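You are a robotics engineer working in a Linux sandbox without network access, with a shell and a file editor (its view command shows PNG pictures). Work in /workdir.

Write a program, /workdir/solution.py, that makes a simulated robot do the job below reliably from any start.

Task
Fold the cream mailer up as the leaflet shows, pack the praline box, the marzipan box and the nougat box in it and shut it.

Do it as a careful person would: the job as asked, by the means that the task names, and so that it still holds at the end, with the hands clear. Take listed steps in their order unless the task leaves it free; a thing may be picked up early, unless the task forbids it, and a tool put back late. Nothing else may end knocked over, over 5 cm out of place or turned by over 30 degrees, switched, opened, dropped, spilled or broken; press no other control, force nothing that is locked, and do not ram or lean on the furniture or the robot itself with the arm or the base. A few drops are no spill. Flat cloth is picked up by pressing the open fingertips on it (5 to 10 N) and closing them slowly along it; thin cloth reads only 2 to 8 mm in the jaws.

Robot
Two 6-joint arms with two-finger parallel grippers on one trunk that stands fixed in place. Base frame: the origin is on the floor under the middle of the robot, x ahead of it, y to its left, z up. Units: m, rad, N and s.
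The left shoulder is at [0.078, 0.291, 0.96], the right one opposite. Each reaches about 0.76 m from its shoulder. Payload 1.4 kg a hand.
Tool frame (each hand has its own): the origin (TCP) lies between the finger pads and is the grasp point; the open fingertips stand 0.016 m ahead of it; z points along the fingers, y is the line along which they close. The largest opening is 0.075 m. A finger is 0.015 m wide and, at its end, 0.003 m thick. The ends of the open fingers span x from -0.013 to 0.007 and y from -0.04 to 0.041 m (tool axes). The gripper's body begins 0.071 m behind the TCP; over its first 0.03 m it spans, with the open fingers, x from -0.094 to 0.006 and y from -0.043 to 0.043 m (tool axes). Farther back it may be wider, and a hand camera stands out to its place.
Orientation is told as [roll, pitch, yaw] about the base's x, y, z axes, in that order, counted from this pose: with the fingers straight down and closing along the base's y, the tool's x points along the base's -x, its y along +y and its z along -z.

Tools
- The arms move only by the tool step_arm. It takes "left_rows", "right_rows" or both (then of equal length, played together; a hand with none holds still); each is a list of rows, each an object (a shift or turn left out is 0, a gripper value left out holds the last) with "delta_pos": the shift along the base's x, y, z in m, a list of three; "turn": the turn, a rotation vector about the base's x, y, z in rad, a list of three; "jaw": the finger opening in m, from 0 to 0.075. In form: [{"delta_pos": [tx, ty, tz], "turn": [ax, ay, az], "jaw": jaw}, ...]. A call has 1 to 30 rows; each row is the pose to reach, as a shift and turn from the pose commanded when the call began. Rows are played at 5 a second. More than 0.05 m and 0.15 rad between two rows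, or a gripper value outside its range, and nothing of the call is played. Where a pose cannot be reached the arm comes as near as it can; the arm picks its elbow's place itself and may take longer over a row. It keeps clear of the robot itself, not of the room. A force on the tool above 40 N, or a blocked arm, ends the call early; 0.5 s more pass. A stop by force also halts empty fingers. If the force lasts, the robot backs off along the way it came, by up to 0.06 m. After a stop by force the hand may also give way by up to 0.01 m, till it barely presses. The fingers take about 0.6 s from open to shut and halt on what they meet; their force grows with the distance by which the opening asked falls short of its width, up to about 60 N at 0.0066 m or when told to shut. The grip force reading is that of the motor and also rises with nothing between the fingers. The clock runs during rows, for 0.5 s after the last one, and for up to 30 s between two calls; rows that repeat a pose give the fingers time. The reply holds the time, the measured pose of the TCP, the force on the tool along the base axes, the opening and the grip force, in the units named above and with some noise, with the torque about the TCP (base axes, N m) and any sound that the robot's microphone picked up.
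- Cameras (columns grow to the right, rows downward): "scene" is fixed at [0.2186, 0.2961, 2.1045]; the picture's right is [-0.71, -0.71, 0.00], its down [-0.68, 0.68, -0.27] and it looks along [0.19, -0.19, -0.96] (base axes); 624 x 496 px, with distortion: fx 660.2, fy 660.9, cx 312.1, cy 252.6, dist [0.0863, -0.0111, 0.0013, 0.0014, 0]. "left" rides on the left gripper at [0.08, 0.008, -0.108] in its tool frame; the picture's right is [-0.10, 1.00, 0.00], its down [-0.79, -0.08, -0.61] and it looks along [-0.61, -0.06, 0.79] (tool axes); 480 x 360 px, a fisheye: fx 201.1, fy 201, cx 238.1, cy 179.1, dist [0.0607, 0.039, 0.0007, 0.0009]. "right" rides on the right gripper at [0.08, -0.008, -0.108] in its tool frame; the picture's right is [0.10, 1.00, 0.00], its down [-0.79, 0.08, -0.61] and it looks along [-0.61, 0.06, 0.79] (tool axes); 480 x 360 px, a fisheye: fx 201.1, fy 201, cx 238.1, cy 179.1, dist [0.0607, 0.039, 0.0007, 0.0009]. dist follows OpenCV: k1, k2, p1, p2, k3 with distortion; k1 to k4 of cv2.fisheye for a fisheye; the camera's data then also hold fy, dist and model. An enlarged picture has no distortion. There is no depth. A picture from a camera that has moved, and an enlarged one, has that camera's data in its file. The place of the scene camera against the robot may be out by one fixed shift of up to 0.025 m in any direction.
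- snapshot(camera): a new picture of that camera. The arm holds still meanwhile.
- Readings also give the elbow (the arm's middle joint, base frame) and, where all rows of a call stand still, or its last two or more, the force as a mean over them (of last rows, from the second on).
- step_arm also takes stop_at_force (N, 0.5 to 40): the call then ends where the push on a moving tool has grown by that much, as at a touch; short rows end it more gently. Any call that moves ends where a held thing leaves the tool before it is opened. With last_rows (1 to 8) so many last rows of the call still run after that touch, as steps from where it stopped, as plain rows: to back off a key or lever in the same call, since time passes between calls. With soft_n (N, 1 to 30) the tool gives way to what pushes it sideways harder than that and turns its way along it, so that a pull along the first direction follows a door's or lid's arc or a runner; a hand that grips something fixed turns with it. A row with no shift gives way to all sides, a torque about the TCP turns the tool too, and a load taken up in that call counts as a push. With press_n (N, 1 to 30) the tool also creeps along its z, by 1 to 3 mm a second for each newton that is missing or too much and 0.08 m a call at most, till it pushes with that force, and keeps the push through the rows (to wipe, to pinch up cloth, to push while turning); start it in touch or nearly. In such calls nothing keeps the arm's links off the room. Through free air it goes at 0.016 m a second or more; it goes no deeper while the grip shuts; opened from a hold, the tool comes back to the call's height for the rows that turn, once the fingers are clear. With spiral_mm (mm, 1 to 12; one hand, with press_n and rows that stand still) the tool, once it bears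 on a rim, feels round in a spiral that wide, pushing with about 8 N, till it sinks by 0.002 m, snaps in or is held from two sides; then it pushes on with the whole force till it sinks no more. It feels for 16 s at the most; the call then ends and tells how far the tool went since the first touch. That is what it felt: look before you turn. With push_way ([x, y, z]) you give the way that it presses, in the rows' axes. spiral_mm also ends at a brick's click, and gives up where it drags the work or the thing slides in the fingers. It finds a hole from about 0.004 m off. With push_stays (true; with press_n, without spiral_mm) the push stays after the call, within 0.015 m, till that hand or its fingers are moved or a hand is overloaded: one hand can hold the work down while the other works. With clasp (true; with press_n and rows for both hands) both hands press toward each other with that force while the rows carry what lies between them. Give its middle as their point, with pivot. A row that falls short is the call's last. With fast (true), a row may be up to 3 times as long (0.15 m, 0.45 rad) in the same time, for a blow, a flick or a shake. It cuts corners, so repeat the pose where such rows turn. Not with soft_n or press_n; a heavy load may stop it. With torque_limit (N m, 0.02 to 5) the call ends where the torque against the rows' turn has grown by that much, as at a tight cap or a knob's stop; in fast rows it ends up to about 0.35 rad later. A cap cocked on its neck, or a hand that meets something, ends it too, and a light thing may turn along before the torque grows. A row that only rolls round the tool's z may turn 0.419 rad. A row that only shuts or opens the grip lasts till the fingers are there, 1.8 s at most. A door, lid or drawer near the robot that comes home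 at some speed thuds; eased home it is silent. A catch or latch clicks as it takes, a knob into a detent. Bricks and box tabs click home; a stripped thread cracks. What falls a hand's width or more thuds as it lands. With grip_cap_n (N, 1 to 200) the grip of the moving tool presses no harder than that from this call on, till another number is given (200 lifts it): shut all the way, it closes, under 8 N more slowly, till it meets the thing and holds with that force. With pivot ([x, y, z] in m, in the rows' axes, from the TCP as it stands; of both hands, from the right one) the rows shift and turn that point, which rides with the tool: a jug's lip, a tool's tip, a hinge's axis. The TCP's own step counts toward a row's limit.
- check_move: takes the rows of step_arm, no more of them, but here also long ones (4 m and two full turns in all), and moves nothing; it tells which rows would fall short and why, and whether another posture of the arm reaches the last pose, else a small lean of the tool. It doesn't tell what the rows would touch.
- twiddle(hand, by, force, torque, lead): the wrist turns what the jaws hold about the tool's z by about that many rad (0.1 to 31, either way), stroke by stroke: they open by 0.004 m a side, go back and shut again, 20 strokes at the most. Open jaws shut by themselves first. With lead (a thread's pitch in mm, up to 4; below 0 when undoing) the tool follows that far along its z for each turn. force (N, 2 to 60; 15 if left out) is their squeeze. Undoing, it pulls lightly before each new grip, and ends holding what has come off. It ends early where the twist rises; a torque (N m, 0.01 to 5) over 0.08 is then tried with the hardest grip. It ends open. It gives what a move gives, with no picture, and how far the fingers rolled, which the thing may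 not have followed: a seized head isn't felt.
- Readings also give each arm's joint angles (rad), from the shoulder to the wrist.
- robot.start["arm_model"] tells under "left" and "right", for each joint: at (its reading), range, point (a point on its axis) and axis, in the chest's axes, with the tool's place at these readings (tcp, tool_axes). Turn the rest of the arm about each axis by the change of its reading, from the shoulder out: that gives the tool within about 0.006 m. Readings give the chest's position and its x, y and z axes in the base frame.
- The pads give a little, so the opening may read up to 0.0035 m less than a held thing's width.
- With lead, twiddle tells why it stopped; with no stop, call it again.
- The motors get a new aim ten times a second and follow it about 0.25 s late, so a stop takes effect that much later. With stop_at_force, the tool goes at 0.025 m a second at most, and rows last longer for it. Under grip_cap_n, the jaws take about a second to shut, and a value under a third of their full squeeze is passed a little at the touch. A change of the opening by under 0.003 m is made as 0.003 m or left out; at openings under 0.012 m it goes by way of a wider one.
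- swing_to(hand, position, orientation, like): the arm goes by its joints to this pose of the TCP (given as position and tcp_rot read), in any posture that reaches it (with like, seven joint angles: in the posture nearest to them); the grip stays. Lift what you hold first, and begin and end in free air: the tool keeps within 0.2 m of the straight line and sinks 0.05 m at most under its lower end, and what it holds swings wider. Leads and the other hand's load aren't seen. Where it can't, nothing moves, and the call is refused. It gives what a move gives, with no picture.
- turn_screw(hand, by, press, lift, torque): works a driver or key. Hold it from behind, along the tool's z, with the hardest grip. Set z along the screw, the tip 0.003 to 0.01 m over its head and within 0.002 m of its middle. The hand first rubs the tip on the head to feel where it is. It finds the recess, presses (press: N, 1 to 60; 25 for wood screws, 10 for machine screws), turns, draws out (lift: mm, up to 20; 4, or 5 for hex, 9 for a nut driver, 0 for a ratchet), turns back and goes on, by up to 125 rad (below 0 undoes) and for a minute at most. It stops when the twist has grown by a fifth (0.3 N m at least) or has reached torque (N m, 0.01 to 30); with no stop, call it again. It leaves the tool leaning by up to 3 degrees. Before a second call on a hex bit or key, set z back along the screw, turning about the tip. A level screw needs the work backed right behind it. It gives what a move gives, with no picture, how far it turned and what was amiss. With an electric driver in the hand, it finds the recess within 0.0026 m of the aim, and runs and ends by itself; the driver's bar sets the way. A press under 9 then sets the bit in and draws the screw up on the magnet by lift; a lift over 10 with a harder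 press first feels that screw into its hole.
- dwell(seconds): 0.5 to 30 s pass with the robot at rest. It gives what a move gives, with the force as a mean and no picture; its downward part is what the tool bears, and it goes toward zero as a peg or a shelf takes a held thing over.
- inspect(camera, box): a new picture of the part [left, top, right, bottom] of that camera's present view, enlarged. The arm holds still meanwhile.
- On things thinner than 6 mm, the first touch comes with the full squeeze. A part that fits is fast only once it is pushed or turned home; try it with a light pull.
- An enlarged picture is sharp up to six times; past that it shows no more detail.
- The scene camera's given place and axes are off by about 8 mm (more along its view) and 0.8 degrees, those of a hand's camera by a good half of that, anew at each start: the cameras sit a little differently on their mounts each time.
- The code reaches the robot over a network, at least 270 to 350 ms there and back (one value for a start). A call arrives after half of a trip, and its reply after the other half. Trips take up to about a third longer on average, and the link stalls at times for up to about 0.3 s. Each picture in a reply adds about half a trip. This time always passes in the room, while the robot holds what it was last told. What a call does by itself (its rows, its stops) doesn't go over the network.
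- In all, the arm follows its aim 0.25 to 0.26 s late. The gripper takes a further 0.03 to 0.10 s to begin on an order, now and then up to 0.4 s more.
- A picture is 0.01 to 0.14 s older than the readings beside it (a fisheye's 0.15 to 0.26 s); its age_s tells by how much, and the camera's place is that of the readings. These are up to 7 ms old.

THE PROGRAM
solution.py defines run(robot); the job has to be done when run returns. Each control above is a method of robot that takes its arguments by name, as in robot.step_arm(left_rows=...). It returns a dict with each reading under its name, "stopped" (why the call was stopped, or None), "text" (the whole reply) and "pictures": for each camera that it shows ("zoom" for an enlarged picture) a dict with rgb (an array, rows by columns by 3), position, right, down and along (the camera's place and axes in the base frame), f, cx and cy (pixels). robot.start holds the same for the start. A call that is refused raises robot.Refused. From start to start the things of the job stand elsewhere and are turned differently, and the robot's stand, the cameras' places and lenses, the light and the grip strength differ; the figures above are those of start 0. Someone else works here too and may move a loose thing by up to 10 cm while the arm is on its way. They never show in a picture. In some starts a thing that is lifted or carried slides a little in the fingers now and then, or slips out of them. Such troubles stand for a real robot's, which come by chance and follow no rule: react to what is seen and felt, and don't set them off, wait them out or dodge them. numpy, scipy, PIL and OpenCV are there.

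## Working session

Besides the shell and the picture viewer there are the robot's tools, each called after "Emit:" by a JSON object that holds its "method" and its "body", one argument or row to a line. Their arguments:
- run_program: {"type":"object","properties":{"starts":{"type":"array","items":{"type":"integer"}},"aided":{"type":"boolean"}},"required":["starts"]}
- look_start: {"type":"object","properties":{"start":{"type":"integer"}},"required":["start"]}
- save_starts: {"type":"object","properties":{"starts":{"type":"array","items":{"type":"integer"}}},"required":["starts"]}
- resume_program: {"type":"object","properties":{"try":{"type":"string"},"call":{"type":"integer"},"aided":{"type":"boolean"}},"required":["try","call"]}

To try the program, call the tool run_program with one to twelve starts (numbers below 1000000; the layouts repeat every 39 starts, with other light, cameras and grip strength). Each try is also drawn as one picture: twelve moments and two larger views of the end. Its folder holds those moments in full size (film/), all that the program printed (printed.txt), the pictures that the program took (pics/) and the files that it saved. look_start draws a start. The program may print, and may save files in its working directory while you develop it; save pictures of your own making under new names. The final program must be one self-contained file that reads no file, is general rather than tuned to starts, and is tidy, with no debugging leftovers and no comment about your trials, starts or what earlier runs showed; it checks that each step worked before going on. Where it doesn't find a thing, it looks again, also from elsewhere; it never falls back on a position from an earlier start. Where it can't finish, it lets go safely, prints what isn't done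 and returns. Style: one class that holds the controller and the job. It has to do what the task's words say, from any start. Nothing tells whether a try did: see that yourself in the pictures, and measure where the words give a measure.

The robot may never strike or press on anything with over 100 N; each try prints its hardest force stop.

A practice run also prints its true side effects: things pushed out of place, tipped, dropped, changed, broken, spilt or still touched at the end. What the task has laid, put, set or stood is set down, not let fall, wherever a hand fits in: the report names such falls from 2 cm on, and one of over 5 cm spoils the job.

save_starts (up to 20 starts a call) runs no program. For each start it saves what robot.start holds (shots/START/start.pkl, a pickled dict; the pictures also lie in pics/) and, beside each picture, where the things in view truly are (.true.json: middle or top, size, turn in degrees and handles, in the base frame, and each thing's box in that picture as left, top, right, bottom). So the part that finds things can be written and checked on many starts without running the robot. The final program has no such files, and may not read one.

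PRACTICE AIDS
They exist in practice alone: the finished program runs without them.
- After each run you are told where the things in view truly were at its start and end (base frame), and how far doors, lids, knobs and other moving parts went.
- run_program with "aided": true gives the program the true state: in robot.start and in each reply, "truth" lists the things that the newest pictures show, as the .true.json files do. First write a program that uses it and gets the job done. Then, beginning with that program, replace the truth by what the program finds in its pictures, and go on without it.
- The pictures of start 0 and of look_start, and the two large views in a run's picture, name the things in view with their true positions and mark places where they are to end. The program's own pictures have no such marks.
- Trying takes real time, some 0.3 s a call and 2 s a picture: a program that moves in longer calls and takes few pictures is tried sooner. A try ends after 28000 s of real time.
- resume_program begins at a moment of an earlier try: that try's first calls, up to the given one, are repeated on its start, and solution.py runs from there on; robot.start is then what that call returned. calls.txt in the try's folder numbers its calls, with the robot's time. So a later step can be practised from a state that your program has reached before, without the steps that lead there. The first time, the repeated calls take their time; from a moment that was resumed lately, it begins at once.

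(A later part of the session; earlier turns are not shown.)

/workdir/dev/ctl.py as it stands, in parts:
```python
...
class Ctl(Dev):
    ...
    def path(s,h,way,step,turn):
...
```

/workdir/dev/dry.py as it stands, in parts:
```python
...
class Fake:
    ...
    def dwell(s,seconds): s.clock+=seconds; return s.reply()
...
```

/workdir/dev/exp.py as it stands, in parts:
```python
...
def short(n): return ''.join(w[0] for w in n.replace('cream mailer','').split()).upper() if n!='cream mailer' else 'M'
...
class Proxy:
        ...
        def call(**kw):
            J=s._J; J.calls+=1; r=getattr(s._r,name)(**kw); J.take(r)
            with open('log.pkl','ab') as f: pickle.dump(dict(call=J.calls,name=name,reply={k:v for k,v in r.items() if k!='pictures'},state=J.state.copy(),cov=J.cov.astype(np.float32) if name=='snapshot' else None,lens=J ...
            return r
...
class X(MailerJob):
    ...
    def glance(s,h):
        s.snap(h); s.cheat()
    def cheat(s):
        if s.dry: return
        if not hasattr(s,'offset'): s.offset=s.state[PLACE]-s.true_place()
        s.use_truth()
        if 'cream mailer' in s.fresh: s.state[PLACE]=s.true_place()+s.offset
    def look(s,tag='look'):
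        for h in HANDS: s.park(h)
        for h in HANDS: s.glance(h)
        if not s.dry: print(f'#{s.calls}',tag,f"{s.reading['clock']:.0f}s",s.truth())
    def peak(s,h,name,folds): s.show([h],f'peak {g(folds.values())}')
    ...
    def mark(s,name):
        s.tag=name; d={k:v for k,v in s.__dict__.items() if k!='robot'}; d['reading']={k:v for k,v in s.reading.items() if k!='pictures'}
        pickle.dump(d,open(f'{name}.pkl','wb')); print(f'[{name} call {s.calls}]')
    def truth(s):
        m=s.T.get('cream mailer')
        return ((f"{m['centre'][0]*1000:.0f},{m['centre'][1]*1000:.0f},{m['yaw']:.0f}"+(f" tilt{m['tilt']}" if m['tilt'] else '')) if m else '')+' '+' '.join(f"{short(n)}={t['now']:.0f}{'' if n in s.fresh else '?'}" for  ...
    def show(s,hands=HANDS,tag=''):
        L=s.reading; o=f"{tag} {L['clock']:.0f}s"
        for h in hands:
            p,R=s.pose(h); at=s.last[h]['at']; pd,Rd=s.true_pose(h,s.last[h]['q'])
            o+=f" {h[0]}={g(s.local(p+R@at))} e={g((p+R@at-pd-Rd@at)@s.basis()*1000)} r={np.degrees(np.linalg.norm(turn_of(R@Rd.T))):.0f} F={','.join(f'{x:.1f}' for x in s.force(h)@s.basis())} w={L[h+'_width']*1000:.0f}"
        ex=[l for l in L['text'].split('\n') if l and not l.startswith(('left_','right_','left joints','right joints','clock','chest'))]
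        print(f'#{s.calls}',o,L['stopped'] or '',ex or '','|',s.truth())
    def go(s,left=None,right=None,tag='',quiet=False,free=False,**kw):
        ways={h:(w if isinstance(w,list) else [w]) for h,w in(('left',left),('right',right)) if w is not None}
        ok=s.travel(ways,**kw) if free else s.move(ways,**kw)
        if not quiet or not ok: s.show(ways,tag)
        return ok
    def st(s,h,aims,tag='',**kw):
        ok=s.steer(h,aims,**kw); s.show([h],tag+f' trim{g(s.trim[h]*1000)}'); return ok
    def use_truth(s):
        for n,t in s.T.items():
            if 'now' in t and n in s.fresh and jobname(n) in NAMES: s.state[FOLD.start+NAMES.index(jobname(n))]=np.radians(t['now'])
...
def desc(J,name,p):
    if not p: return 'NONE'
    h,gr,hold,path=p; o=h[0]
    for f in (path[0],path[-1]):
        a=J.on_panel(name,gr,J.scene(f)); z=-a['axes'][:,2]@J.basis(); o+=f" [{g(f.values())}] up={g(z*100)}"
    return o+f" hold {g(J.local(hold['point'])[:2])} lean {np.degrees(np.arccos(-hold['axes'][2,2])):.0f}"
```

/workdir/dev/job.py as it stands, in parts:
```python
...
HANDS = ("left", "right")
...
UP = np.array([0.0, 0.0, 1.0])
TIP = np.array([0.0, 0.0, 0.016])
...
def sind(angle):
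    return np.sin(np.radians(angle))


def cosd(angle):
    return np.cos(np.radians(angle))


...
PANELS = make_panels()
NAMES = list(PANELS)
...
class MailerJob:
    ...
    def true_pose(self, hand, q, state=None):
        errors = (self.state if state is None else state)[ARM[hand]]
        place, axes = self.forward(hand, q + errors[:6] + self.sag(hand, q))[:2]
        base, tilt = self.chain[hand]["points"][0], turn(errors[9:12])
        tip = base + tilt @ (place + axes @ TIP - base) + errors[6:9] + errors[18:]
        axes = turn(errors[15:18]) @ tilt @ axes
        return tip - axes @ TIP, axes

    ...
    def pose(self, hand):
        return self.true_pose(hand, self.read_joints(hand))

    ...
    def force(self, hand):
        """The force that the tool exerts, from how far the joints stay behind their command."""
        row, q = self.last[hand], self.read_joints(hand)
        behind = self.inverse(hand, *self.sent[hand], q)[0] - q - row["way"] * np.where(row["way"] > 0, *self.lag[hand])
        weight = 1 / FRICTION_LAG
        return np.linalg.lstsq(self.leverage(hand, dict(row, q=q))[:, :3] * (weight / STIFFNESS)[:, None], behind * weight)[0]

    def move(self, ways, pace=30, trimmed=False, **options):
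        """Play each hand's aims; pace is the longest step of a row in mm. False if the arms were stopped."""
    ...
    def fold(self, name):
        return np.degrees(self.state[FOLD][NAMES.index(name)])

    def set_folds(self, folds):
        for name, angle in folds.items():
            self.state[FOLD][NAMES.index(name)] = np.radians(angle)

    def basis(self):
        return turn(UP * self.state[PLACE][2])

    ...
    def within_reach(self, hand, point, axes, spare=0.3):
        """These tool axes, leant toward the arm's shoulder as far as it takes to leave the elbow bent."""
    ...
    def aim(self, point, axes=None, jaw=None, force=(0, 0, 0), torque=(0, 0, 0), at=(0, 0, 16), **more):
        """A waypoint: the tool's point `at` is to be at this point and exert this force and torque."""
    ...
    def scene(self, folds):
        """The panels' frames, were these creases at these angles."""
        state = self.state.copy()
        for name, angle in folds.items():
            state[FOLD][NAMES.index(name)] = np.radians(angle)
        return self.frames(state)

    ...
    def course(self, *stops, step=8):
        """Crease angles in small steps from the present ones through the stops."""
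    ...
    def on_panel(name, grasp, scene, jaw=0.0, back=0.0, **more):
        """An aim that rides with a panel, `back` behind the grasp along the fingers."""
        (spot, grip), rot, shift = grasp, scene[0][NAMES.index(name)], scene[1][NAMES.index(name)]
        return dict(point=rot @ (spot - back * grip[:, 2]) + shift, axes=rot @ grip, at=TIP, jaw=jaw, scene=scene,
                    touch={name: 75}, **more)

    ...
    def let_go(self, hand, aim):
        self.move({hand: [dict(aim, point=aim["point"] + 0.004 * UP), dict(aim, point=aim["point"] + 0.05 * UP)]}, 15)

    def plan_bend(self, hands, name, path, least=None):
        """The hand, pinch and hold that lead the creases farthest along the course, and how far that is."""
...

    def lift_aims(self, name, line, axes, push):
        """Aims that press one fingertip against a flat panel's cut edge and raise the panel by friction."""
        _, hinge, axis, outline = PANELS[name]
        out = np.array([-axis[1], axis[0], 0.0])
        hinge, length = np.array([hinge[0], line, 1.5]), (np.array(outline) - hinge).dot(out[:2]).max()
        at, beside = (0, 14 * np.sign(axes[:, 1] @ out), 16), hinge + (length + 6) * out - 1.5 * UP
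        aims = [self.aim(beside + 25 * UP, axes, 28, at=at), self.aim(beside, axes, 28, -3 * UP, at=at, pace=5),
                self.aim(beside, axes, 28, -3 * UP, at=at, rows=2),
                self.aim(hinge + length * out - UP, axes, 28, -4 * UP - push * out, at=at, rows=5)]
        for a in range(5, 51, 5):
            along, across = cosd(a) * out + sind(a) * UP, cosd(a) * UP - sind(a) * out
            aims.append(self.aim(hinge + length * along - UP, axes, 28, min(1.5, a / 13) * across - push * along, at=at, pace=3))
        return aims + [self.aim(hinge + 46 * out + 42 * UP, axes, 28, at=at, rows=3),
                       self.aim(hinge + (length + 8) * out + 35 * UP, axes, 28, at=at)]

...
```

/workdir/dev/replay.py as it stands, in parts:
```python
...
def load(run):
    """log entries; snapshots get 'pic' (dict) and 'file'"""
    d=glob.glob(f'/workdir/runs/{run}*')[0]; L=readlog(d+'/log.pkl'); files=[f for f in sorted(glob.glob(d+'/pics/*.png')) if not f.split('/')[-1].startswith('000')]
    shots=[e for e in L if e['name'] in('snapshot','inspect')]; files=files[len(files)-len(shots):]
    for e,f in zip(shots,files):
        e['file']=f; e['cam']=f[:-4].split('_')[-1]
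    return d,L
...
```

Emit:
{"method": "resume_program", "body": {
  "try": "021_start12",
  "call": 19,
  "aided": true
}}

```text
start 12: the program ran to its end; ended at 77 s after 12 calls; force stops 0; side effects: parcel back is still touched; picture: runs/029_start12/film.png
truly, at the start (base frame, m): cream mailer middle [0.421, 0.167, 0.721], turned -84.0 degrees; praline box middle [0.623, -0.085, 0.739], turned -102.0 degrees; cream mailer inside top [0.425, 0.168, 0.723], turned -84.0 degrees; marzipan box middle [0.607, -0.161, 0.738], turned -102.0 degrees; nougat box middle [0.59, -0.237, 0.738], turned -102.0 degrees; cream mailer front wall middle [0.336, 0.158, 0.721], turned to 0.0 degrees (shut 90.0, open 0.0); cream mailer right front ear middle [0.348, 0.05, 0.721], turned to -0.0 degrees (shut 90.0, open 0.0); cream mailer right outer wall middle [0.433, 0.048, 0.721], turned to -0.0 degrees (shut 90.0, open 0.0); cream mailer left front ear middle [0.326, 0.267, 0.721], turned to -0.0 degrees (shut 90.0, open 0.0); cream mailer right wall top middle [0.437, 0.013, 0.721], turned to 0.0 degrees (shut 90.0, open 0.0); cream mailer right inner wall middle [0.441, -0.021, 0.721], turned to 0.0 degrees (shut 90.0, open 0.0); cream mailer left outer wall middle [0.408, 0.287, 0.721], turned to -0.0 degrees (shut 90.0, open 0.0); cream mailer back wall middle [0.506, 0.176, 0.721], turned to -0.0 degrees (shut 90.0, open 0.0); cream mailer right back ear middle [0.516, 0.068, 0.721], turned to 0.0 degrees (shut 90.0, open 0.0); cream mailer left wall top middle [0.405, 0.321, 0.721], turned to 0.0 degrees (shut 90.0, open 0.0); cream mailer left back ear middle [0.493, 0.284, 0.721], turned to 0.0 degrees (shut 90.0, open 0.0)
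truly, at the end (base frame, m): cream mailer middle [0.421, 0.167, 0.722], turned -84.0 degrees; praline box middle [0.623, -0.085, 0.739], turned -102.0 degrees; cream mailer inside top [0.425, 0.167, 0.723], turned -84.0 degrees; marzipan box middle [0.607, -0.161, 0.738], turned -102.0 degrees; nougat box middle [0.59, -0.237, 0.738], turned -102.0 degrees; cream mailer right back ear middle [0.516, 0.068, 0.722], turned to 0.0 degrees (shut 90.0, open 0.0); cream mailer left back ear middle [0.493, 0.284, 0.725], turned to 7.9 degrees (shut 90.0, open 0.0); cream mailer back wall middle [0.506, 0.176, 0.721], turned to -0.0 degrees (shut 90.0, open 0.0); cream mailer right outer wall middle [0.433, 0.048, 0.722], turned to 0.0 degrees (shut 90.0, open 0.0); cream mailer left outer wall middle [0.408, 0.286, 0.722], turned to -0.0 degrees (shut 90.0, open 0.0); cream mailer left wall top middle [0.405, 0.321, 0.722], turned to -0.0 degrees (shut 90.0, open 0.0); cream mailer right lid wing middle [0.6, 0.085, 0.722], turned to 0.0 degrees (shut 90.0, open 0.0); cream mailer left lid wing middle [0.579, 0.284, 0.722], turned to 0.0 degrees (shut 90.0, open 0.0); cream mailer left inner wall middle [0.401, 0.355, 0.722], turned to -0.0 degrees (shut 90.0, open 0.0); cream mailer lid middle [0.589, 0.185, 0.721], turned to 0.0 degrees (shut 90.0, open 0.0); cream mailer right wall top middle [0.437, 0.013, 0.722], turned to -0.0 degrees (shut 90.0, open 0.0)
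truly, parts that move: cream mailer front wall turns from 90 (shut) to 0 (open) degrees: 0 at the start, 0 to 0 on the way, 0 at the end; cream mailer right front ear turns from 90 (shut) to 0 (open) degrees: -0 at the start, -0 to -0 on the way, -0 at the end; cream mailer right outer wall turns from 90 (shut) to 0 (open) degrees: -0 at the start, -0 to -0 on the way, 0 at the end; cream mailer left front ear turns from 90 (shut) to 0 (open) degrees: -0 at the start, -0 to -0 on the way, -0 at the end; cream mailer right wall top turns from 90 (shut) to 0 (open) degrees: 0 at the start, 0 to 0 on the way, -0 at the end; cream mailer right inner wall turns from 90 (shut) to 0 (open) degrees: 0 at the start, 0 to 0 on the way, -0 at the end; cream mailer left outer wall turns from 90 (shut) to 0 (open) degrees: -0 at the start, -0 to -0 on the way, -0 at the end; cream mailer back wall turns from 90 (shut) to 0 (open) degrees: -0 at the start, -0 to -0 on the way, -0 at the end
#23 look 51s 421,167,-84 
[60. 84.  4.] 21.999999999999996
#28 edge 69s l=-133,78,4 e=4,-6,3 r=2 F=8.8,1.2,-6.4 w=29   | 421,167,-84 
#29 50 74s l=-128,78,27 e=-9,-6,-14 r=2 F=7.9,-0.5,-1.6 w=29   | 421,167,-84 LBE=26
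#30 off 76s l=-145,84,37 e=-0,-0,0 r=0 F=-0.0,-0.1,0.2 w=28   | 421,167,-84 LBE=8
```

```bash
cd /workdir; python3 - <<'E'
s=open('dev/job.py').read()
j=s.index("    def lift_aims(self")
s=s[:j]+'''    def lift_aims(self, name, line, axes, push):
        """Aims that press one fingertip against a flat ear's cut edge, raise it by friction and push it upright."""
        _, hinge, axis, _ = PANELS[name]
        out = np.array([-axis[1], axis[0], 0.0])
        at = (0, 20 * np.sign(axes[:, 1] @ out), 16)
        return [self.aim(np.array([hinge[0], line, height]) + far * out, axes, 40, lift * UP - share * push * out, at=at, rows=rows)
                for far, height, share, lift, rows in (
                    (59, 25, 0, 0, 1), (59, 0, 0, -3, 5), (59, 0, 0, -3, 2), (52, 0, 1, -4, 5), (52, 8, 1, 1, 4), (49, 20, 1, 1, 4),
                    (38, 25, 0.5, 0, 3), (21, 27, 0.25, 0, 3), (2, 28, 0.15, 0, 3), (-10, 28, 0.15, 0, 3), (12, 30, 0, 0, 3), (20, 70, 0, 0, 3))]
'''
open('dev/job.py','w').write(s)
E
cat > solution.py <<'E'
import sys, re; sys.path.insert(0,'/workdir/dev')
from exp import *
def bend(J,name,*stops,least=None,hands=HANDS):
    p=J.plan_bend(hands,name,J.course(*stops),least); print(name,desc(J,name,p))
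    if p: J.bend(name,p); J.look()
    return p
def run(robot):
    J=X(robot,('029',27)); A=J.attitude; E='left back ear'; J.cheat()
    ax=J.within_reach('left',(-140,84,0),A(0,-14,-10)); W=J.lift_aims(E,84,ax,9)
    p,R=J.true_pose('right',J.last['right']['q']); H=dict(point=p+R@TIP,axes=R)
    J.go(W[:4],tag='edge'); J.go(W[4:6],tag='20'); J.go(W[6:10],tag='up'); J.go(W[10:],tag='off'); J.glance('left')
    if not J.dry and J.fold(E)<40: return
    if J.dry: J.set_folds({E:80})
    J.let_go('right',H); J.look(); J.mark('ear')
    bend(J,E,{'back':88},least=6); J.mark('s1')
    bend(J,E,{'back':88},least=5); J.mark('s2')
E
python3 dev/dry.py 12
```

```text
[ear] 27s
left back ear l [-0] up=-17,0,98 [64] up=-17,-89,43 hold 0,0 lean 22
[s1] 66s
left back ear l [24] up=-15,11,98 [88] up=-15,-83,53 hold 0,0 lean 37
[s2] 106s
dry time 106
```

Emit:
{"method": "resume_program", "body": {
  "try": "029_start12",
  "call": 27,
  "aided": true
}}

```text
start 12: the program ran to its end; ended at 78 s after 5 calls; force stops 0; side effects: parcel back is still touched; picture: runs/030_start12/film.png
truly, at the start (base frame, m): cream mailer middle [0.421, 0.167, 0.721], turned -84.0 degrees; praline box middle [0.623, -0.085, 0.739], turned -102.0 degrees; cream mailer inside top [0.425, 0.168, 0.723], turned -84.0 degrees; marzipan box middle [0.607, -0.161, 0.738], turned -102.0 degrees; nougat box middle [0.59, -0.237, 0.738], turned -102.0 degrees; cream mailer front wall middle [0.336, 0.158, 0.721], turned to 0.0 degrees (shut 90.0, open 0.0); cream mailer right front ear middle [0.348, 0.05, 0.721], turned to -0.0 degrees (shut 90.0, open 0.0); cream mailer right outer wall middle [0.433, 0.048, 0.721], turned to -0.0 degrees (shut 90.0, open 0.0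); cream mailer left front ear middle [0.326, 0.267, 0.721], turned to -0.0 degrees (shut 90.0, open 0.0); cream mailer right wall top middle [0.437, 0.013, 0.721], turned to 0.0 degrees (shut 90.0, open 0.0); cream mailer right inner wall middle [0.441, -0.021, 0.721], turned to 0.0 degrees (shut 90.0, open 0.0); cream mailer left outer wall middle [0.408, 0.287, 0.721], turned to -0.0 degrees (shut 90.0, open 0.0); cream mailer back wall middle [0.506, 0.176, 0.721], turned to -0.0 degrees (shut 90.0, open 0.0); cream mailer right back ear middle [0.516, 0.068, 0.721], turned to 0.0 degrees (shut 90.0, open 0.0); cream mailer left wall top middle [0.405, 0.321, 0.721], turned to 0.0 degrees (shut 90.0, open 0.0); cream mailer left back ear middle [0.493, 0.284, 0.721], turned to 0.0 degrees (shut 90.0, open 0.0)
truly, at the end (base frame, m): cream mailer middle [0.421, 0.167, 0.722], turned -84.0 degrees; praline box middle [0.623, -0.085, 0.739], turned -102.0 degrees; cream mailer inside top [0.425, 0.167, 0.723], turned -84.0 degrees; marzipan box middle [0.607, -0.161, 0.738], turned -102.0 degrees; nougat box middle [0.59, -0.237, 0.738], turned -102.0 degrees; cream mailer right back ear middle [0.516, 0.068, 0.722], turned to 0.0 degrees (shut 90.0, open 0.0); cream mailer back wall middle [0.506, 0.176, 0.721], turned to -0.0 degrees (shut 90.0, open 0.0); cream mailer left back ear middle [0.493, 0.284, 0.726], turned to 10.2 degrees (shut 90.0, open 0.0); cream mailer right outer wall middle [0.433, 0.048, 0.722], turned to 0.0 degrees (shut 90.0, open 0.0); cream mailer right lid wing middle [0.6, 0.085, 0.722], turned to 0.0 degrees (shut 90.0, open 0.0); cream mailer lid middle [0.589, 0.185, 0.721], turned to 0.0 degrees (shut 90.0, open 0.0); cream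 mailer right wall top middle [0.437, 0.013, 0.722], turned to -0.0 degrees (shut 90.0, open 0.0); cream mailer left outer wall middle [0.408, 0.286, 0.722], turned to -0.0 degrees (shut 90.0, open 0.0); cream mailer left lid wing middle [0.579, 0.284, 0.722], turned to 0.0 degrees (shut 90.0, open 0.0); cream mailer left wall top middle [0.405, 0.321, 0.722], turned to -0.0 degrees (shut 90.0, open 0.0); cream mailer right inner wall middle [0.441, -0.021, 0.722], turned to -0.0 degrees (shut 90.0, open 0.0)
truly, parts that move: cream mailer front wall turns from 90 (shut) to 0 (open) degrees: 0 at the start, 0 to 0 on the way, 0 at the end; cream mailer right front ear turns from 90 (shut) to 0 (open) degrees: -0 at the start, -0 to -0 on the way, -0 at the end; cream mailer right outer wall turns from 90 (shut) to 0 (open) degrees: -0 at the start, -0 to -0 on the way, 0 at the end; cream mailer left front ear turns from 90 (shut) to 0 (open) degrees: -0 at the start, -0 to -0 on the way, -0 at the end; cream mailer right wall top turns from 90 (shut) to 0 (open) degrees: 0 at the start, 0 to 0 on the way, -0 at the end; cream mailer right inner wall turns from 90 (shut) to 0 (open) degrees: 0 at the start, 0 to 0 on the way, -0 at the end; cream mailer left outer wall turns from 90 (shut) to 0 (open) degrees: -0 at the start, -0 to -0 on the way, -0 at the end; cream mailer back wall turns from 90 (shut) to 0 (open) degrees: -0 at the start, -0 to -0 on the way, -0 at the end
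#28 edge 69s l=-133,77,3 e=4,-7,3 r=2 F=8.6,1.1,-5.8 w=41   | 421,167,-84 
#29 20 72s l=-130,78,22 e=4,-6,2 r=1 F=8.6,1.0,-0.3 w=41   | 421,167,-84 LBE=20
#30 up 75s l=-127,78,26 e=-52,-6,-2 r=9 F=10.1,1.1,-0.5 w=41   | 421,167,-84 LBE=26
#31 off 78s l=-108,84,67 e=-3,-0,-3 r=0 F=0.6,0.1,-0.6 w=40   | 421,167,-84 LBE=10
```

```bash
cd /workdir; python3 - <<'E'
s=open('dev/job.py').read()
j=s.index("                    (59, 25, 0, 0, 1)")
s=s[:j]+'''                    (59, 25, 0, 0, 1), (59, 0, 0, -3, 5), (59, 0, 0, -3, 2), (52, 0, 1, -4, 5), (52, 8, 1, 1, 4), (49, 20, 1, 1, 4),
                    (42, 32, 0.7, 1, 4), (31, 42, 0.5, 0.5, 4), (17, 45, 0.3, 0, 3), (2, 40, 0.2, 0, 3), (-12, 36, 0.2, 0, 3),
                    (14, 36, 0, 0, 3), (20, 75, 0, 0, 3))]
'''
open('dev/job.py','w').write(s)
s=open('solution.py').read()
s=s.replace("J.go(W[4:6],tag='20'); J.go(W[6:10],tag='up'); J.go(W[10:],tag='off')","J.go(W[4:8],tag='50'); J.go(W[8:11],tag='up'); J.go(W[11:],tag='off')")
open('solution.py','w').write(s)
E
```

```text
(no output)
```

Emit:
{"method": "resume_program", "body": {
  "try": "029_start12",
  "call": 27,
  "aided": true
}}

```text
start 12: the program ran to its end; ended at 79 s after 5 calls; force stops 0; side effects: parcel back is still touched; picture: runs/031_start12/film.png
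truly, at the start (base frame, m): cream mailer middle [0.421, 0.167, 0.721], turned -84.0 degrees; praline box middle [0.623, -0.085, 0.739], turned -102.0 degrees; cream mailer inside top [0.425, 0.168, 0.723], turned -84.0 degrees; marzipan box middle [0.607, -0.161, 0.738], turned -102.0 degrees; nougat box middle [0.59, -0.237, 0.738], turned -102.0 degrees; cream mailer front wall middle [0.336, 0.158, 0.721], turned to 0.0 degrees (shut 90.0, open 0.0); cream mailer right front ear middle [0.348, 0.05, 0.721], turned to -0.0 degrees (shut 90.0, open 0.0); cream mailer right outer wall middle [0.433, 0.048, 0.721], turned to -0.0 degrees (shut 90.0, open 0.0); cream mailer left front ear middle [0.326, 0.267, 0.721], turned to -0.0 degrees (shut 90.0, open 0.0); cream mailer right wall top middle [0.437, 0.013, 0.721], turned to 0.0 degrees (shut 90.0, open 0.0); cream mailer right inner wall middle [0.441, -0.021, 0.721], turned to 0.0 degrees (shut 90.0, open 0.0); cream mailer left outer wall middle [0.408, 0.287, 0.721], turned to -0.0 degrees (shut 90.0, open 0.0); cream mailer back wall middle [0.506, 0.176, 0.721], turned to -0.0 degrees (shut 90.0, open 0.0); cream mailer right back ear middle [0.516, 0.068, 0.721], turned to 0.0 degrees (shut 90.0, open 0.0); cream mailer left wall top middle [0.405, 0.321, 0.721], turned to 0.0 degrees (shut 90.0, open 0.0); cream mailer left back ear middle [0.493, 0.284, 0.721], turned to 0.0 degrees (shut 90.0, open 0.0)
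truly, at the end (base frame, m): cream mailer middle [0.421, 0.167, 0.722], turned -84.0 degrees; praline box middle [0.623, -0.085, 0.739], turned -102.0 degrees; cream mailer inside top [0.425, 0.168, 0.723], turned -84.0 degrees; marzipan box middle [0.607, -0.161, 0.738], turned -102.0 degrees; nougat box middle [0.59, -0.237, 0.738], turned -102.0 degrees; cream mailer right back ear middle [0.516, 0.068, 0.722], turned to 0.0 degrees (shut 90.0, open 0.0); cream mailer back wall middle [0.506, 0.176, 0.721], turned to -0.0 degrees (shut 90.0, open 0.0); cream mailer left back ear middle [0.493, 0.284, 0.725], turned to 8.1 degrees (shut 90.0, open 0.0); cream mailer right outer wall middle [0.433, 0.048, 0.722], turned to 0.0 degrees (shut 90.0, open 0.0); cream mailer right lid wing middle [0.6, 0.085, 0.722], turned to 0.0 degrees (shut 90.0, open 0.0); cream mailer lid middle [0.589, 0.185, 0.721], turned to 0.0 degrees (shut 90.0, open 0.0); cream mailer right wall top middle [0.437, 0.013, 0.722], turned to -0.0 degrees (shut 90.0, open 0.0); cream mailer left outer wall middle [0.408, 0.286, 0.722], turned to -0.0 degrees (shut 90.0, open 0.0); cream mailer left lid wing middle [0.579, 0.284, 0.722], turned to 0.0 degrees (shut 90.0, open 0.0); cream mailer left wall top middle [0.405, 0.321, 0.722], turned to -0.0 degrees (shut 90.0, open 0.0); cream mailer right inner wall middle [0.441, -0.021, 0.722], turned to -0.0 degrees (shut 90.0, open 0.0)
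truly, parts that move: cream mailer front wall turns from 90 (shut) to 0 (open) degrees: 0 at the start, 0 to 0 on the way, 0 at the end; cream mailer right front ear turns from 90 (shut) to 0 (open) degrees: -0 at the start, -0 to -0 on the way, -0 at the end; cream mailer right outer wall turns from 90 (shut) to 0 (open) degrees: -0 at the start, -0 to -0 on the way, 0 at the end; cream mailer left front ear turns from 90 (shut) to 0 (open) degrees: -0 at the start, -0 to -0 on the way, -0 at the end; cream mailer right wall top turns from 90 (shut) to 0 (open) degrees: 0 at the start, 0 to 0 on the way, -0 at the end; cream mailer right inner wall turns from 90 (shut) to 0 (open) degrees: 0 at the start, 0 to 0 on the way, -0 at the end; cream mailer left outer wall turns from 90 (shut) to 0 (open) degrees: -0 at the start, -0 to -0 on the way, -0 at the end; cream mailer back wall turns from 90 (shut) to 0 (open) degrees: -0 at the start, -0 to -0 on the way, -0 at the end
#28 edge 69s l=-133,77,4 e=4,-7,4 r=2 F=8.7,1.1,-6.0 w=41   | 421,167,-84 
#29 50 73s l=-91,82,45 e=25,-2,3 r=5 F=0.1,0.1,-0.0 w=40   | 421,167,-84 LBE=8
#30 up 76s l=-63,83,37 e=10,-1,1 r=2 F=-0.2,-0.2,1.3 w=40   | 421,167,-84 LBE=8
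#31 off 79s l=-104,83,72 e=1,-1,-3 r=1 F=-0.3,0.1,-0.2 w=40   | 421,167,-84 LBE=8
```

```bash
cd /workdir; python3 - <<'E'
s=open('dev/job.py').read()
j=s.index("    def lift_aims(self")
s=s[:j]+'''    def by_ear(self, name, axes, far, height, jaw=28, force=(0, 0), **more):
        """An aim for the outer fingertip, so far out from a flat ear's crease and so high."""
        _, hinge, axis, outline = PANELS[name]
        out = np.array([-axis[1], axis[0], 0.0])
        return self.aim(np.array([hinge[0], np.sign(outline[0][1]) * 84, height]) + far * out, axes, jaw,
                        force[0] * out + force[1] * UP, at=(0, jaw / 2 * np.sign(axes[:, 1] @ out), 16), **more)

    def lift_by_edge(self, hand, name, axes, push):
        """Press one fingertip against a flat ear's cut edge and raise the ear by friction."""
        self.move({hand: [self.by_ear(name, axes, 59, 25), self.by_ear(name, axes, 59, 0, force=(0, -3), pace=5),
                          self.by_ear(name, axes, 59, 0, force=(0, -3), rows=2), self.by_ear(name, axes, 52, 0, force=(-push, -4), rows=5)]})
        hinge, out, angle, extra = self.by_ear(name, axes, 0, 1.5), self.basis() @ (-PANELS[name][2][1], 0, 0), 0, 0
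        for _ in range(9):
            goal, way = angle + 14, angle + 7
            aim = self.by_ear(name, axes, 52 * cosd(goal), 1 + 52 * sind(goal), rows=3, force=(
                -push * cosd(way) - (1.5 + extra) * sind(way), -push * sind(way) + (1.5 + extra) * cosd(way)))
            self.move({hand: [aim]})
            place, rot = self.pose(hand)
            offset = (place + rot @ aim["at"] - hinge["point"]) * 1000
            angle = np.degrees(np.arctan2(offset[2] - 2, offset @ out))
            extra = np.clip(extra + (goal - angle - 3) / 10, -1, 3)
            self.peak(hand, name, {name: angle})
            if angle > 47 or np.hypot(offset[2], offset @ out) < 43:
                break
        self.move({hand: [self.by_ear(name, axes, 55 * cosd(angle), 55 * sind(angle), rows=3), self.by_ear(name, axes, 60, 35)]}, 10)

    def tip_up_aims(self, name, axes):
        """Aims that get one finger under a slightly raised ear and push it upright."""
        return [self.by_ear(name, axes, far, height, 50, pace=6) for far, height in
                ((60, 30), (57, 8), (38, 14), (21, 23), (2, 28), (-12, 28), (16, 30), (25, 70))]
'''
open('dev/job.py','w').write(s)
s=open('solution.py').read()
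i=s.index("; W=J.lift_aims"); j=s.index("    if J.dry: J.set_folds")
s=s[:i]+'''
    p,R=J.true_pose('right',J.last['right']['q']); H=dict(point=p+R@TIP,axes=R)
    J.lift_by_edge('left',E,ax,8); J.glance('left'); print(J.truth())
    if not J.dry and J.fold(E)<14: return
    W=J.tip_up_aims(E,ax); J.st('left',W[:2],'low'); J.go(W[2:6],trimmed=True,tag='up'); J.go(W[6:],quiet=True)
'''+s[j:]
open('solution.py','w').write(s)
E
python3 dev/dry.py 12
```

```text
421,167,-84 
[ear] 39s
left back ear l [-0] up=-17,0,98 [64] up=-17,-89,43 hold 0,0 lean 22
[s1] 78s
left back ear l [24] up=-15,11,98 [88] up=-15,-83,53 hold 0,0 lean 37
[s2] 118s
dry time 118
```

Emit:
{"method": "resume_program", "body": {
  "try": "029_start12",
  "call": 27,
  "aided": true
}}

```text
start 12: the program ran to its end; ended at 202 s after 47 calls; force stops 0; side effects: none; picture: runs/032_start12/film.png
truly, at the start (base frame, m): cream mailer middle [0.421, 0.167, 0.721], turned -84.0 degrees; praline box middle [0.623, -0.085, 0.739], turned -102.0 degrees; cream mailer inside top [0.425, 0.168, 0.723], turned -84.0 degrees; marzipan box middle [0.607, -0.161, 0.738], turned -102.0 degrees; nougat box middle [0.59, -0.237, 0.738], turned -102.0 degrees; cream mailer front wall middle [0.336, 0.158, 0.721], turned to 0.0 degrees (shut 90.0, open 0.0); cream mailer right front ear middle [0.348, 0.05, 0.721], turned to -0.0 degrees (shut 90.0, open 0.0); cream mailer right outer wall middle [0.433, 0.048, 0.721], turned to -0.0 degrees (shut 90.0, open 0.0); cream mailer left front ear middle [0.326, 0.267, 0.721], turned to -0.0 degrees (shut 90.0, open 0.0); cream mailer right wall top middle [0.437, 0.013, 0.721], turned to 0.0 degrees (shut 90.0, open 0.0); cream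 mailer right inner wall middle [0.441, -0.021, 0.721], turned to 0.0 degrees (shut 90.0, open 0.0); cream mailer left outer wall middle [0.408, 0.287, 0.721], turned to -0.0 degrees (shut 90.0, open 0.0); cream mailer back wall middle [0.506, 0.176, 0.721], turned to -0.0 degrees (shut 90.0, open 0.0); cream mailer right back ear middle [0.516, 0.068, 0.721], turned to 0.0 degrees (shut 90.0, open 0.0); cream mailer left wall top middle [0.405, 0.321, 0.721], turned to 0.0 degrees (shut 90.0, open 0.0); cream mailer left back ear middle [0.493, 0.284, 0.721], turned to 0.0 degrees (shut 90.0, open 0.0)
truly, at the end (base frame, m): cream mailer middle [0.42, 0.168, 0.722], turned -83.0 degrees; praline box middle [0.623, -0.085, 0.739], turned -102.0 degrees; cream mailer inside top [0.424, 0.168, 0.723], turned -83.0 degrees; marzipan box middle [0.607, -0.161, 0.738], turned -102.0 degrees; nougat box middle [0.59, -0.237, 0.738], turned -102.0 degrees; cream mailer left inner wall middle [0.398, 0.355, 0.722], turned to -0.0 degrees (shut 90.0, open 0.0); cream mailer left wall top middle [0.402, 0.321, 0.722], turned to -0.0 degrees (shut 90.0, open 0.0); cream mailer right inner wall middle [0.442, -0.02, 0.722], turned to -0.0 degrees (shut 90.0, open 0.0); cream mailer right wall top middle [0.438, 0.014, 0.722], turned to -0.0 degrees (shut 90.0, open 0.0); cream mailer left outer wall middle [0.406, 0.287, 0.722], turned to 0.0 degrees (shut 90.0, open 0.0); cream mailer right outer wall middle [0.434, 0.048, 0.722], turned to 0.0 degrees (shut 90.0, open 0.0); cream mailer right front ear middle [0.349, 0.05, 0.722], turned to 0.0 degrees (shut 90.0, open 0.0); cream mailer left back ear middle [0.478, 0.275, 0.753], turned to 50.4 degrees (shut 90.0, open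 0.0); cream mailer left front ear middle [0.324, 0.266, 0.722], turned to -0.0 degrees (shut 90.0, open 0.0); cream mailer right back ear middle [0.512, 0.069, 0.737], turned to 0.0 degrees (shut 90.0, open 0.0); cream mailer left lid wing middle [0.56, 0.285, 0.782], turned to 0.0 degrees (shut 90.0, open 0.0)
truly, parts that move: cream mailer front wall turns from 90 (shut) to 0 (open) degrees: 0 at the start, 0 to 0 on the way, 0 at the end; cream mailer right front ear turns from 90 (shut) to 0 (open) degrees: -0 at the start, -0 to -0 on the way, 0 at the end; cream mailer right outer wall turns from 90 (shut) to 0 (open) degrees: -0 at the start, -0 to -0 on the way, 0 at the end; cream mailer left front ear turns from 90 (shut) to 0 (open) degrees: -0 at the start, -0 to -0 on the way, -0 at the end; cream mailer right wall top turns from 90 (shut) to 0 (open) degrees: 0 at the start, 0 to 0 on the way, -0 at the end; cream mailer right inner wall turns from 90 (shut) to 0 (open) degrees: 0 at the start, 0 to 0 on the way, -0 at the end; cream mailer left outer wall turns from 90 (shut) to 0 (open) degrees: -0 at the start, -0 to -0 on the way, 0 at the end; cream mailer back wall turns from 90 (shut) to 0 (open) degrees: -0 at the start, -0 to 72.3 on the way, 31.4 at the end
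#29 peak 9 70s l=-133,80,11 e=3,-4,-3 r=2 F=7.9,0.8,-1.1 w=29   | 421,167,-84 LBE=6
#30 peak 21 72s l=-131,80,21 e=2,-4,0 r=1 F=8.1,0.9,-2.3 w=29   | 421,167,-84 LBE=19
#31 peak 33 74s l=-127,79,30 e=1,-5,-1 r=1 F=7.8,0.7,-2.8 w=29   | 421,167,-84 LBE=31
#32 peak 41 76s l=-122,79,36 e=-2,-5,-3 r=1 F=7.5,0.5,-4.0 w=29   | 421,167,-84 LBE=39
#33 peak 51 77s l=-116,79,42 e=-1,-5,-1 r=1 F=7.0,0.5,-4.5 w=29   | 421,167,-84 LBE=50
421,167,-84 LBE=22
#36 low trim1,3,-4,1,0,-3 83s l=-142,83,8 e=-0,-1,0 r=0 F=0.0,0.0,0.0 w=50   | 421,167,-84 LBE=22
#37 up 87s l=-83,87,30 e=-10,3,2 r=3 F=1.9,-0.3,0.2 w=50   | 421,167,-84 LBE=99
#43 look 103s 421,167,-84 LBE=51
[ear call 43]
left back ear l [-0] up=-63,-0,77 [56] up=-63,-64,43 hold 30,-0 lean 12
#52 peak 56 133s l=-108,59,53 e=-2,1,1 r=1 F=0.9,0.6,-0.2 w=2   | 421,167,-84 BW=56 LBE=51
#58 look 151s 421,167,-84 BW=18? LBE=51
[s1 call 58]
left back ear l [16] up=-61,4,79 [72] up=-61,-63,48 hold 30,-0 lean 12
#68 peak 72 182s l=-101,52,48 e=-1,1,-3 r=1 F=-0.5,-1.1,1.5 w=2   | 420,167,-84 BW=72 LBE=50
#74 look 200s 420,168,-83 BW=31? LBE=50
[s2 call 74]
```

```bash
cd /workdir; cat > dev/ang.py <<'E'
import sys; sys.path.insert(0,'/workdir/dev')
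from replay import *
d,L=load(sys.argv[1]); a,b=int(sys.argv[2]),int(sys.argv[3]); t=0
for e in L:
    t=e['reply'].get('clock',t)
    if a<=e['call']<=b:
        T=e['reply'].get('truth',[]); print(e['call'],e['name'][:4],f'{t:.1f}',' '.join(f"{short(x['name'])}={x['now']:.1f}" for x in T if abs(x.get('now',0))>1),end=' | ')
E
python3 dev/ang.py 032 33 74; echo; python3 dev/log.py 032 38 76 x >/dev/null
```

```text
33 step 77.1 LBE=49.9 | 34 step 79.8 LBE=22.2 | 35 snap 79.8 LBE=22.2 | 36 step 82.7 LBE=22.2 | 37 step 86.8 LBE=99.1 | 38 step 90.3 LBE=50.7 | 39 step 93.9 LBE=50.7 | 40 step 97.6 LBE=50.7 | 41 step 102.9 LBE=50.7 | 42 snap 102.9 LBE=50.7 | 43 snap 102.9 LBE=50.7 | 44 step 113.1 LBE=50.7 | 45 step 115.5 LBE=50.7 | 46 step 120.4 LBE=50.7 | 47 snap 120.4 LBE=50.7 | 48 step 123.4 LBE=50.7 | 49 step 124.9 LBE=50.7 | 50 step 126.2 LBE=50.7 | 51 step 128.6 LBE=51.2 | 52 step 133.1 LBE=50.6 BW=56.5 | 53 step 138.4 LBE=50.6 BW=17.6 | 54 step 141.5 LBE=50.6 BW=17.6 | 55 step 144.8 BW=17.6 LBE=50.6 | 56 step 151.4 LBE=50.6 | 57 snap 151.4 LBE=50.6 | 58 snap 151.4 LBE=50.6 | 59 step 161.2 BW=17.6 LBE=50.6 | 60 step 163.8 BW=17.6 LBE=50.6 | 61 step 168.7 LBE=50.6 BW=17.6 | 62 snap 168.7 LBE=50.6 BW=17.6 | 63 step 171.7 LBE=50.6 BW=17.6 | 64 step 172.9 LBE=50.6 BW=17.6 | 65 step 174.2 LBE=50.6 BW=17.6 | 66 step 175.4 LBE=50.6 BW=17.6 | 67 step 178.0 LBE=50.3 BW=17.6 | 68 step 182.5 LBE=50.1 BW=72.3 | 69 step 187.8 LBE=50.4 BW=31.4 | 70 step 190.9 LBE=50.4 BW=31.4 | 71 step 193.9 BW=31.4 LBE=50.4 | 72 step 200.5 LBE=50.4 | 73 snap 200.5 LBE=50.4 | 74 snap 200.5 LBE=50.4 | 
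```

View /tmp/m.png

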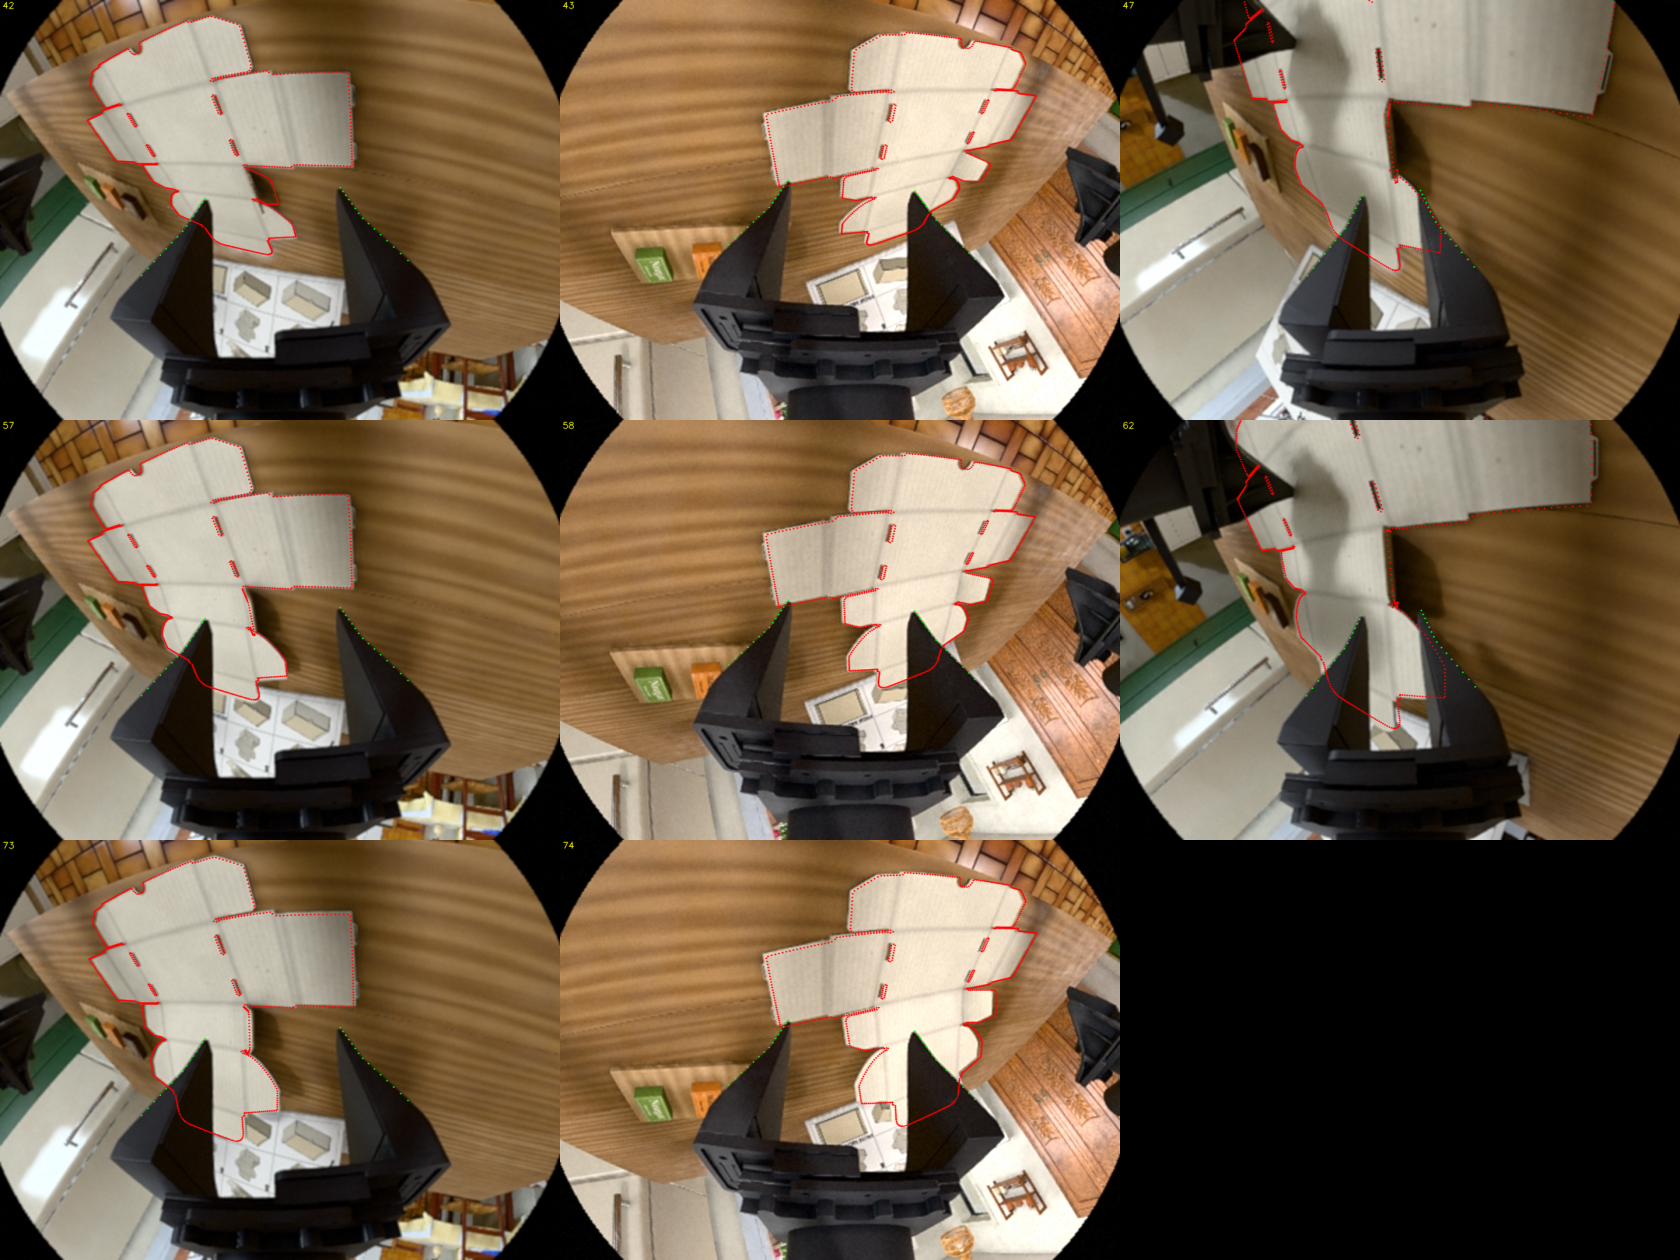

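```bash
cd /workdir
cat > solution.py <<'E'
import sys, re; sys.path.insert(0,'/workdir/dev')
from exp import *
def run(robot):
    J=X(robot,('032',68)); E='left back ear'; h='left'; J.use_truth()
    k=NAMES.index(E); rots,shifts=J.scene({}); p,R=J.true_pose(h,J.last[h]['q']); G=(rots[k].T@(p+R@TIP-shifts[k]),rots[k].T@R)
    def to(stop,jaw=0.0,tag='',wait=0):
        a=[J.on_panel(E,G,J.scene(f),folds=f) for f in J.course(stop)[1:]]; J.move({h:a+[dict(a[-1],rows=2)]},10)
        if wait: J.reading=J.robot.dwell(seconds=wait)
        J.show([h],tag)
    def test(stop):
        to(stop,tag='ease'); J.move({h:[J.on_panel(E,G,J.scene({}),.05,rows=5)]}); J.show([h],'REST'); J.use_truth()
        a=[J.on_panel(E,G,J.scene({}),.05,rows=2),J.on_panel(E,G,J.scene({}),0.,rows=5)]; J.move({h:a})
    J.robot.dwell(seconds=10); test({'back':36})
    to({E:100},tag='100'); test({E:65})
    to({E:100},tag='100 wait',wait=10); test({E:70})
    to({E:125},tag='125'); test({E:90})
    to({E:30},tag='30'); test({E:60})
E
python3 dev/dry.py 12
```

```text
   run:14 to:7 (16 rows) hands -14@13, arms -13@16
   test:11 to:7 (12 rows) hands -14@1, arms -8@1
   run:15 to:7 (12 rows) hands -14@9, arms -13@12
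   test:11 to:7 (10 rows) hands -14@1, arms -8@1
   run:16 to:7 (16 rows) cmd hands -7@12, hands -19@11, arms -15@12
   test:11 to:7 (12 rows) cmd hands -6@3, hands -19@3, arms -15@6
   run:16 test:11 (5 rows) hands -7@5
   run:16 test:12 (7 rows) hands -7@2
dry time 76
```

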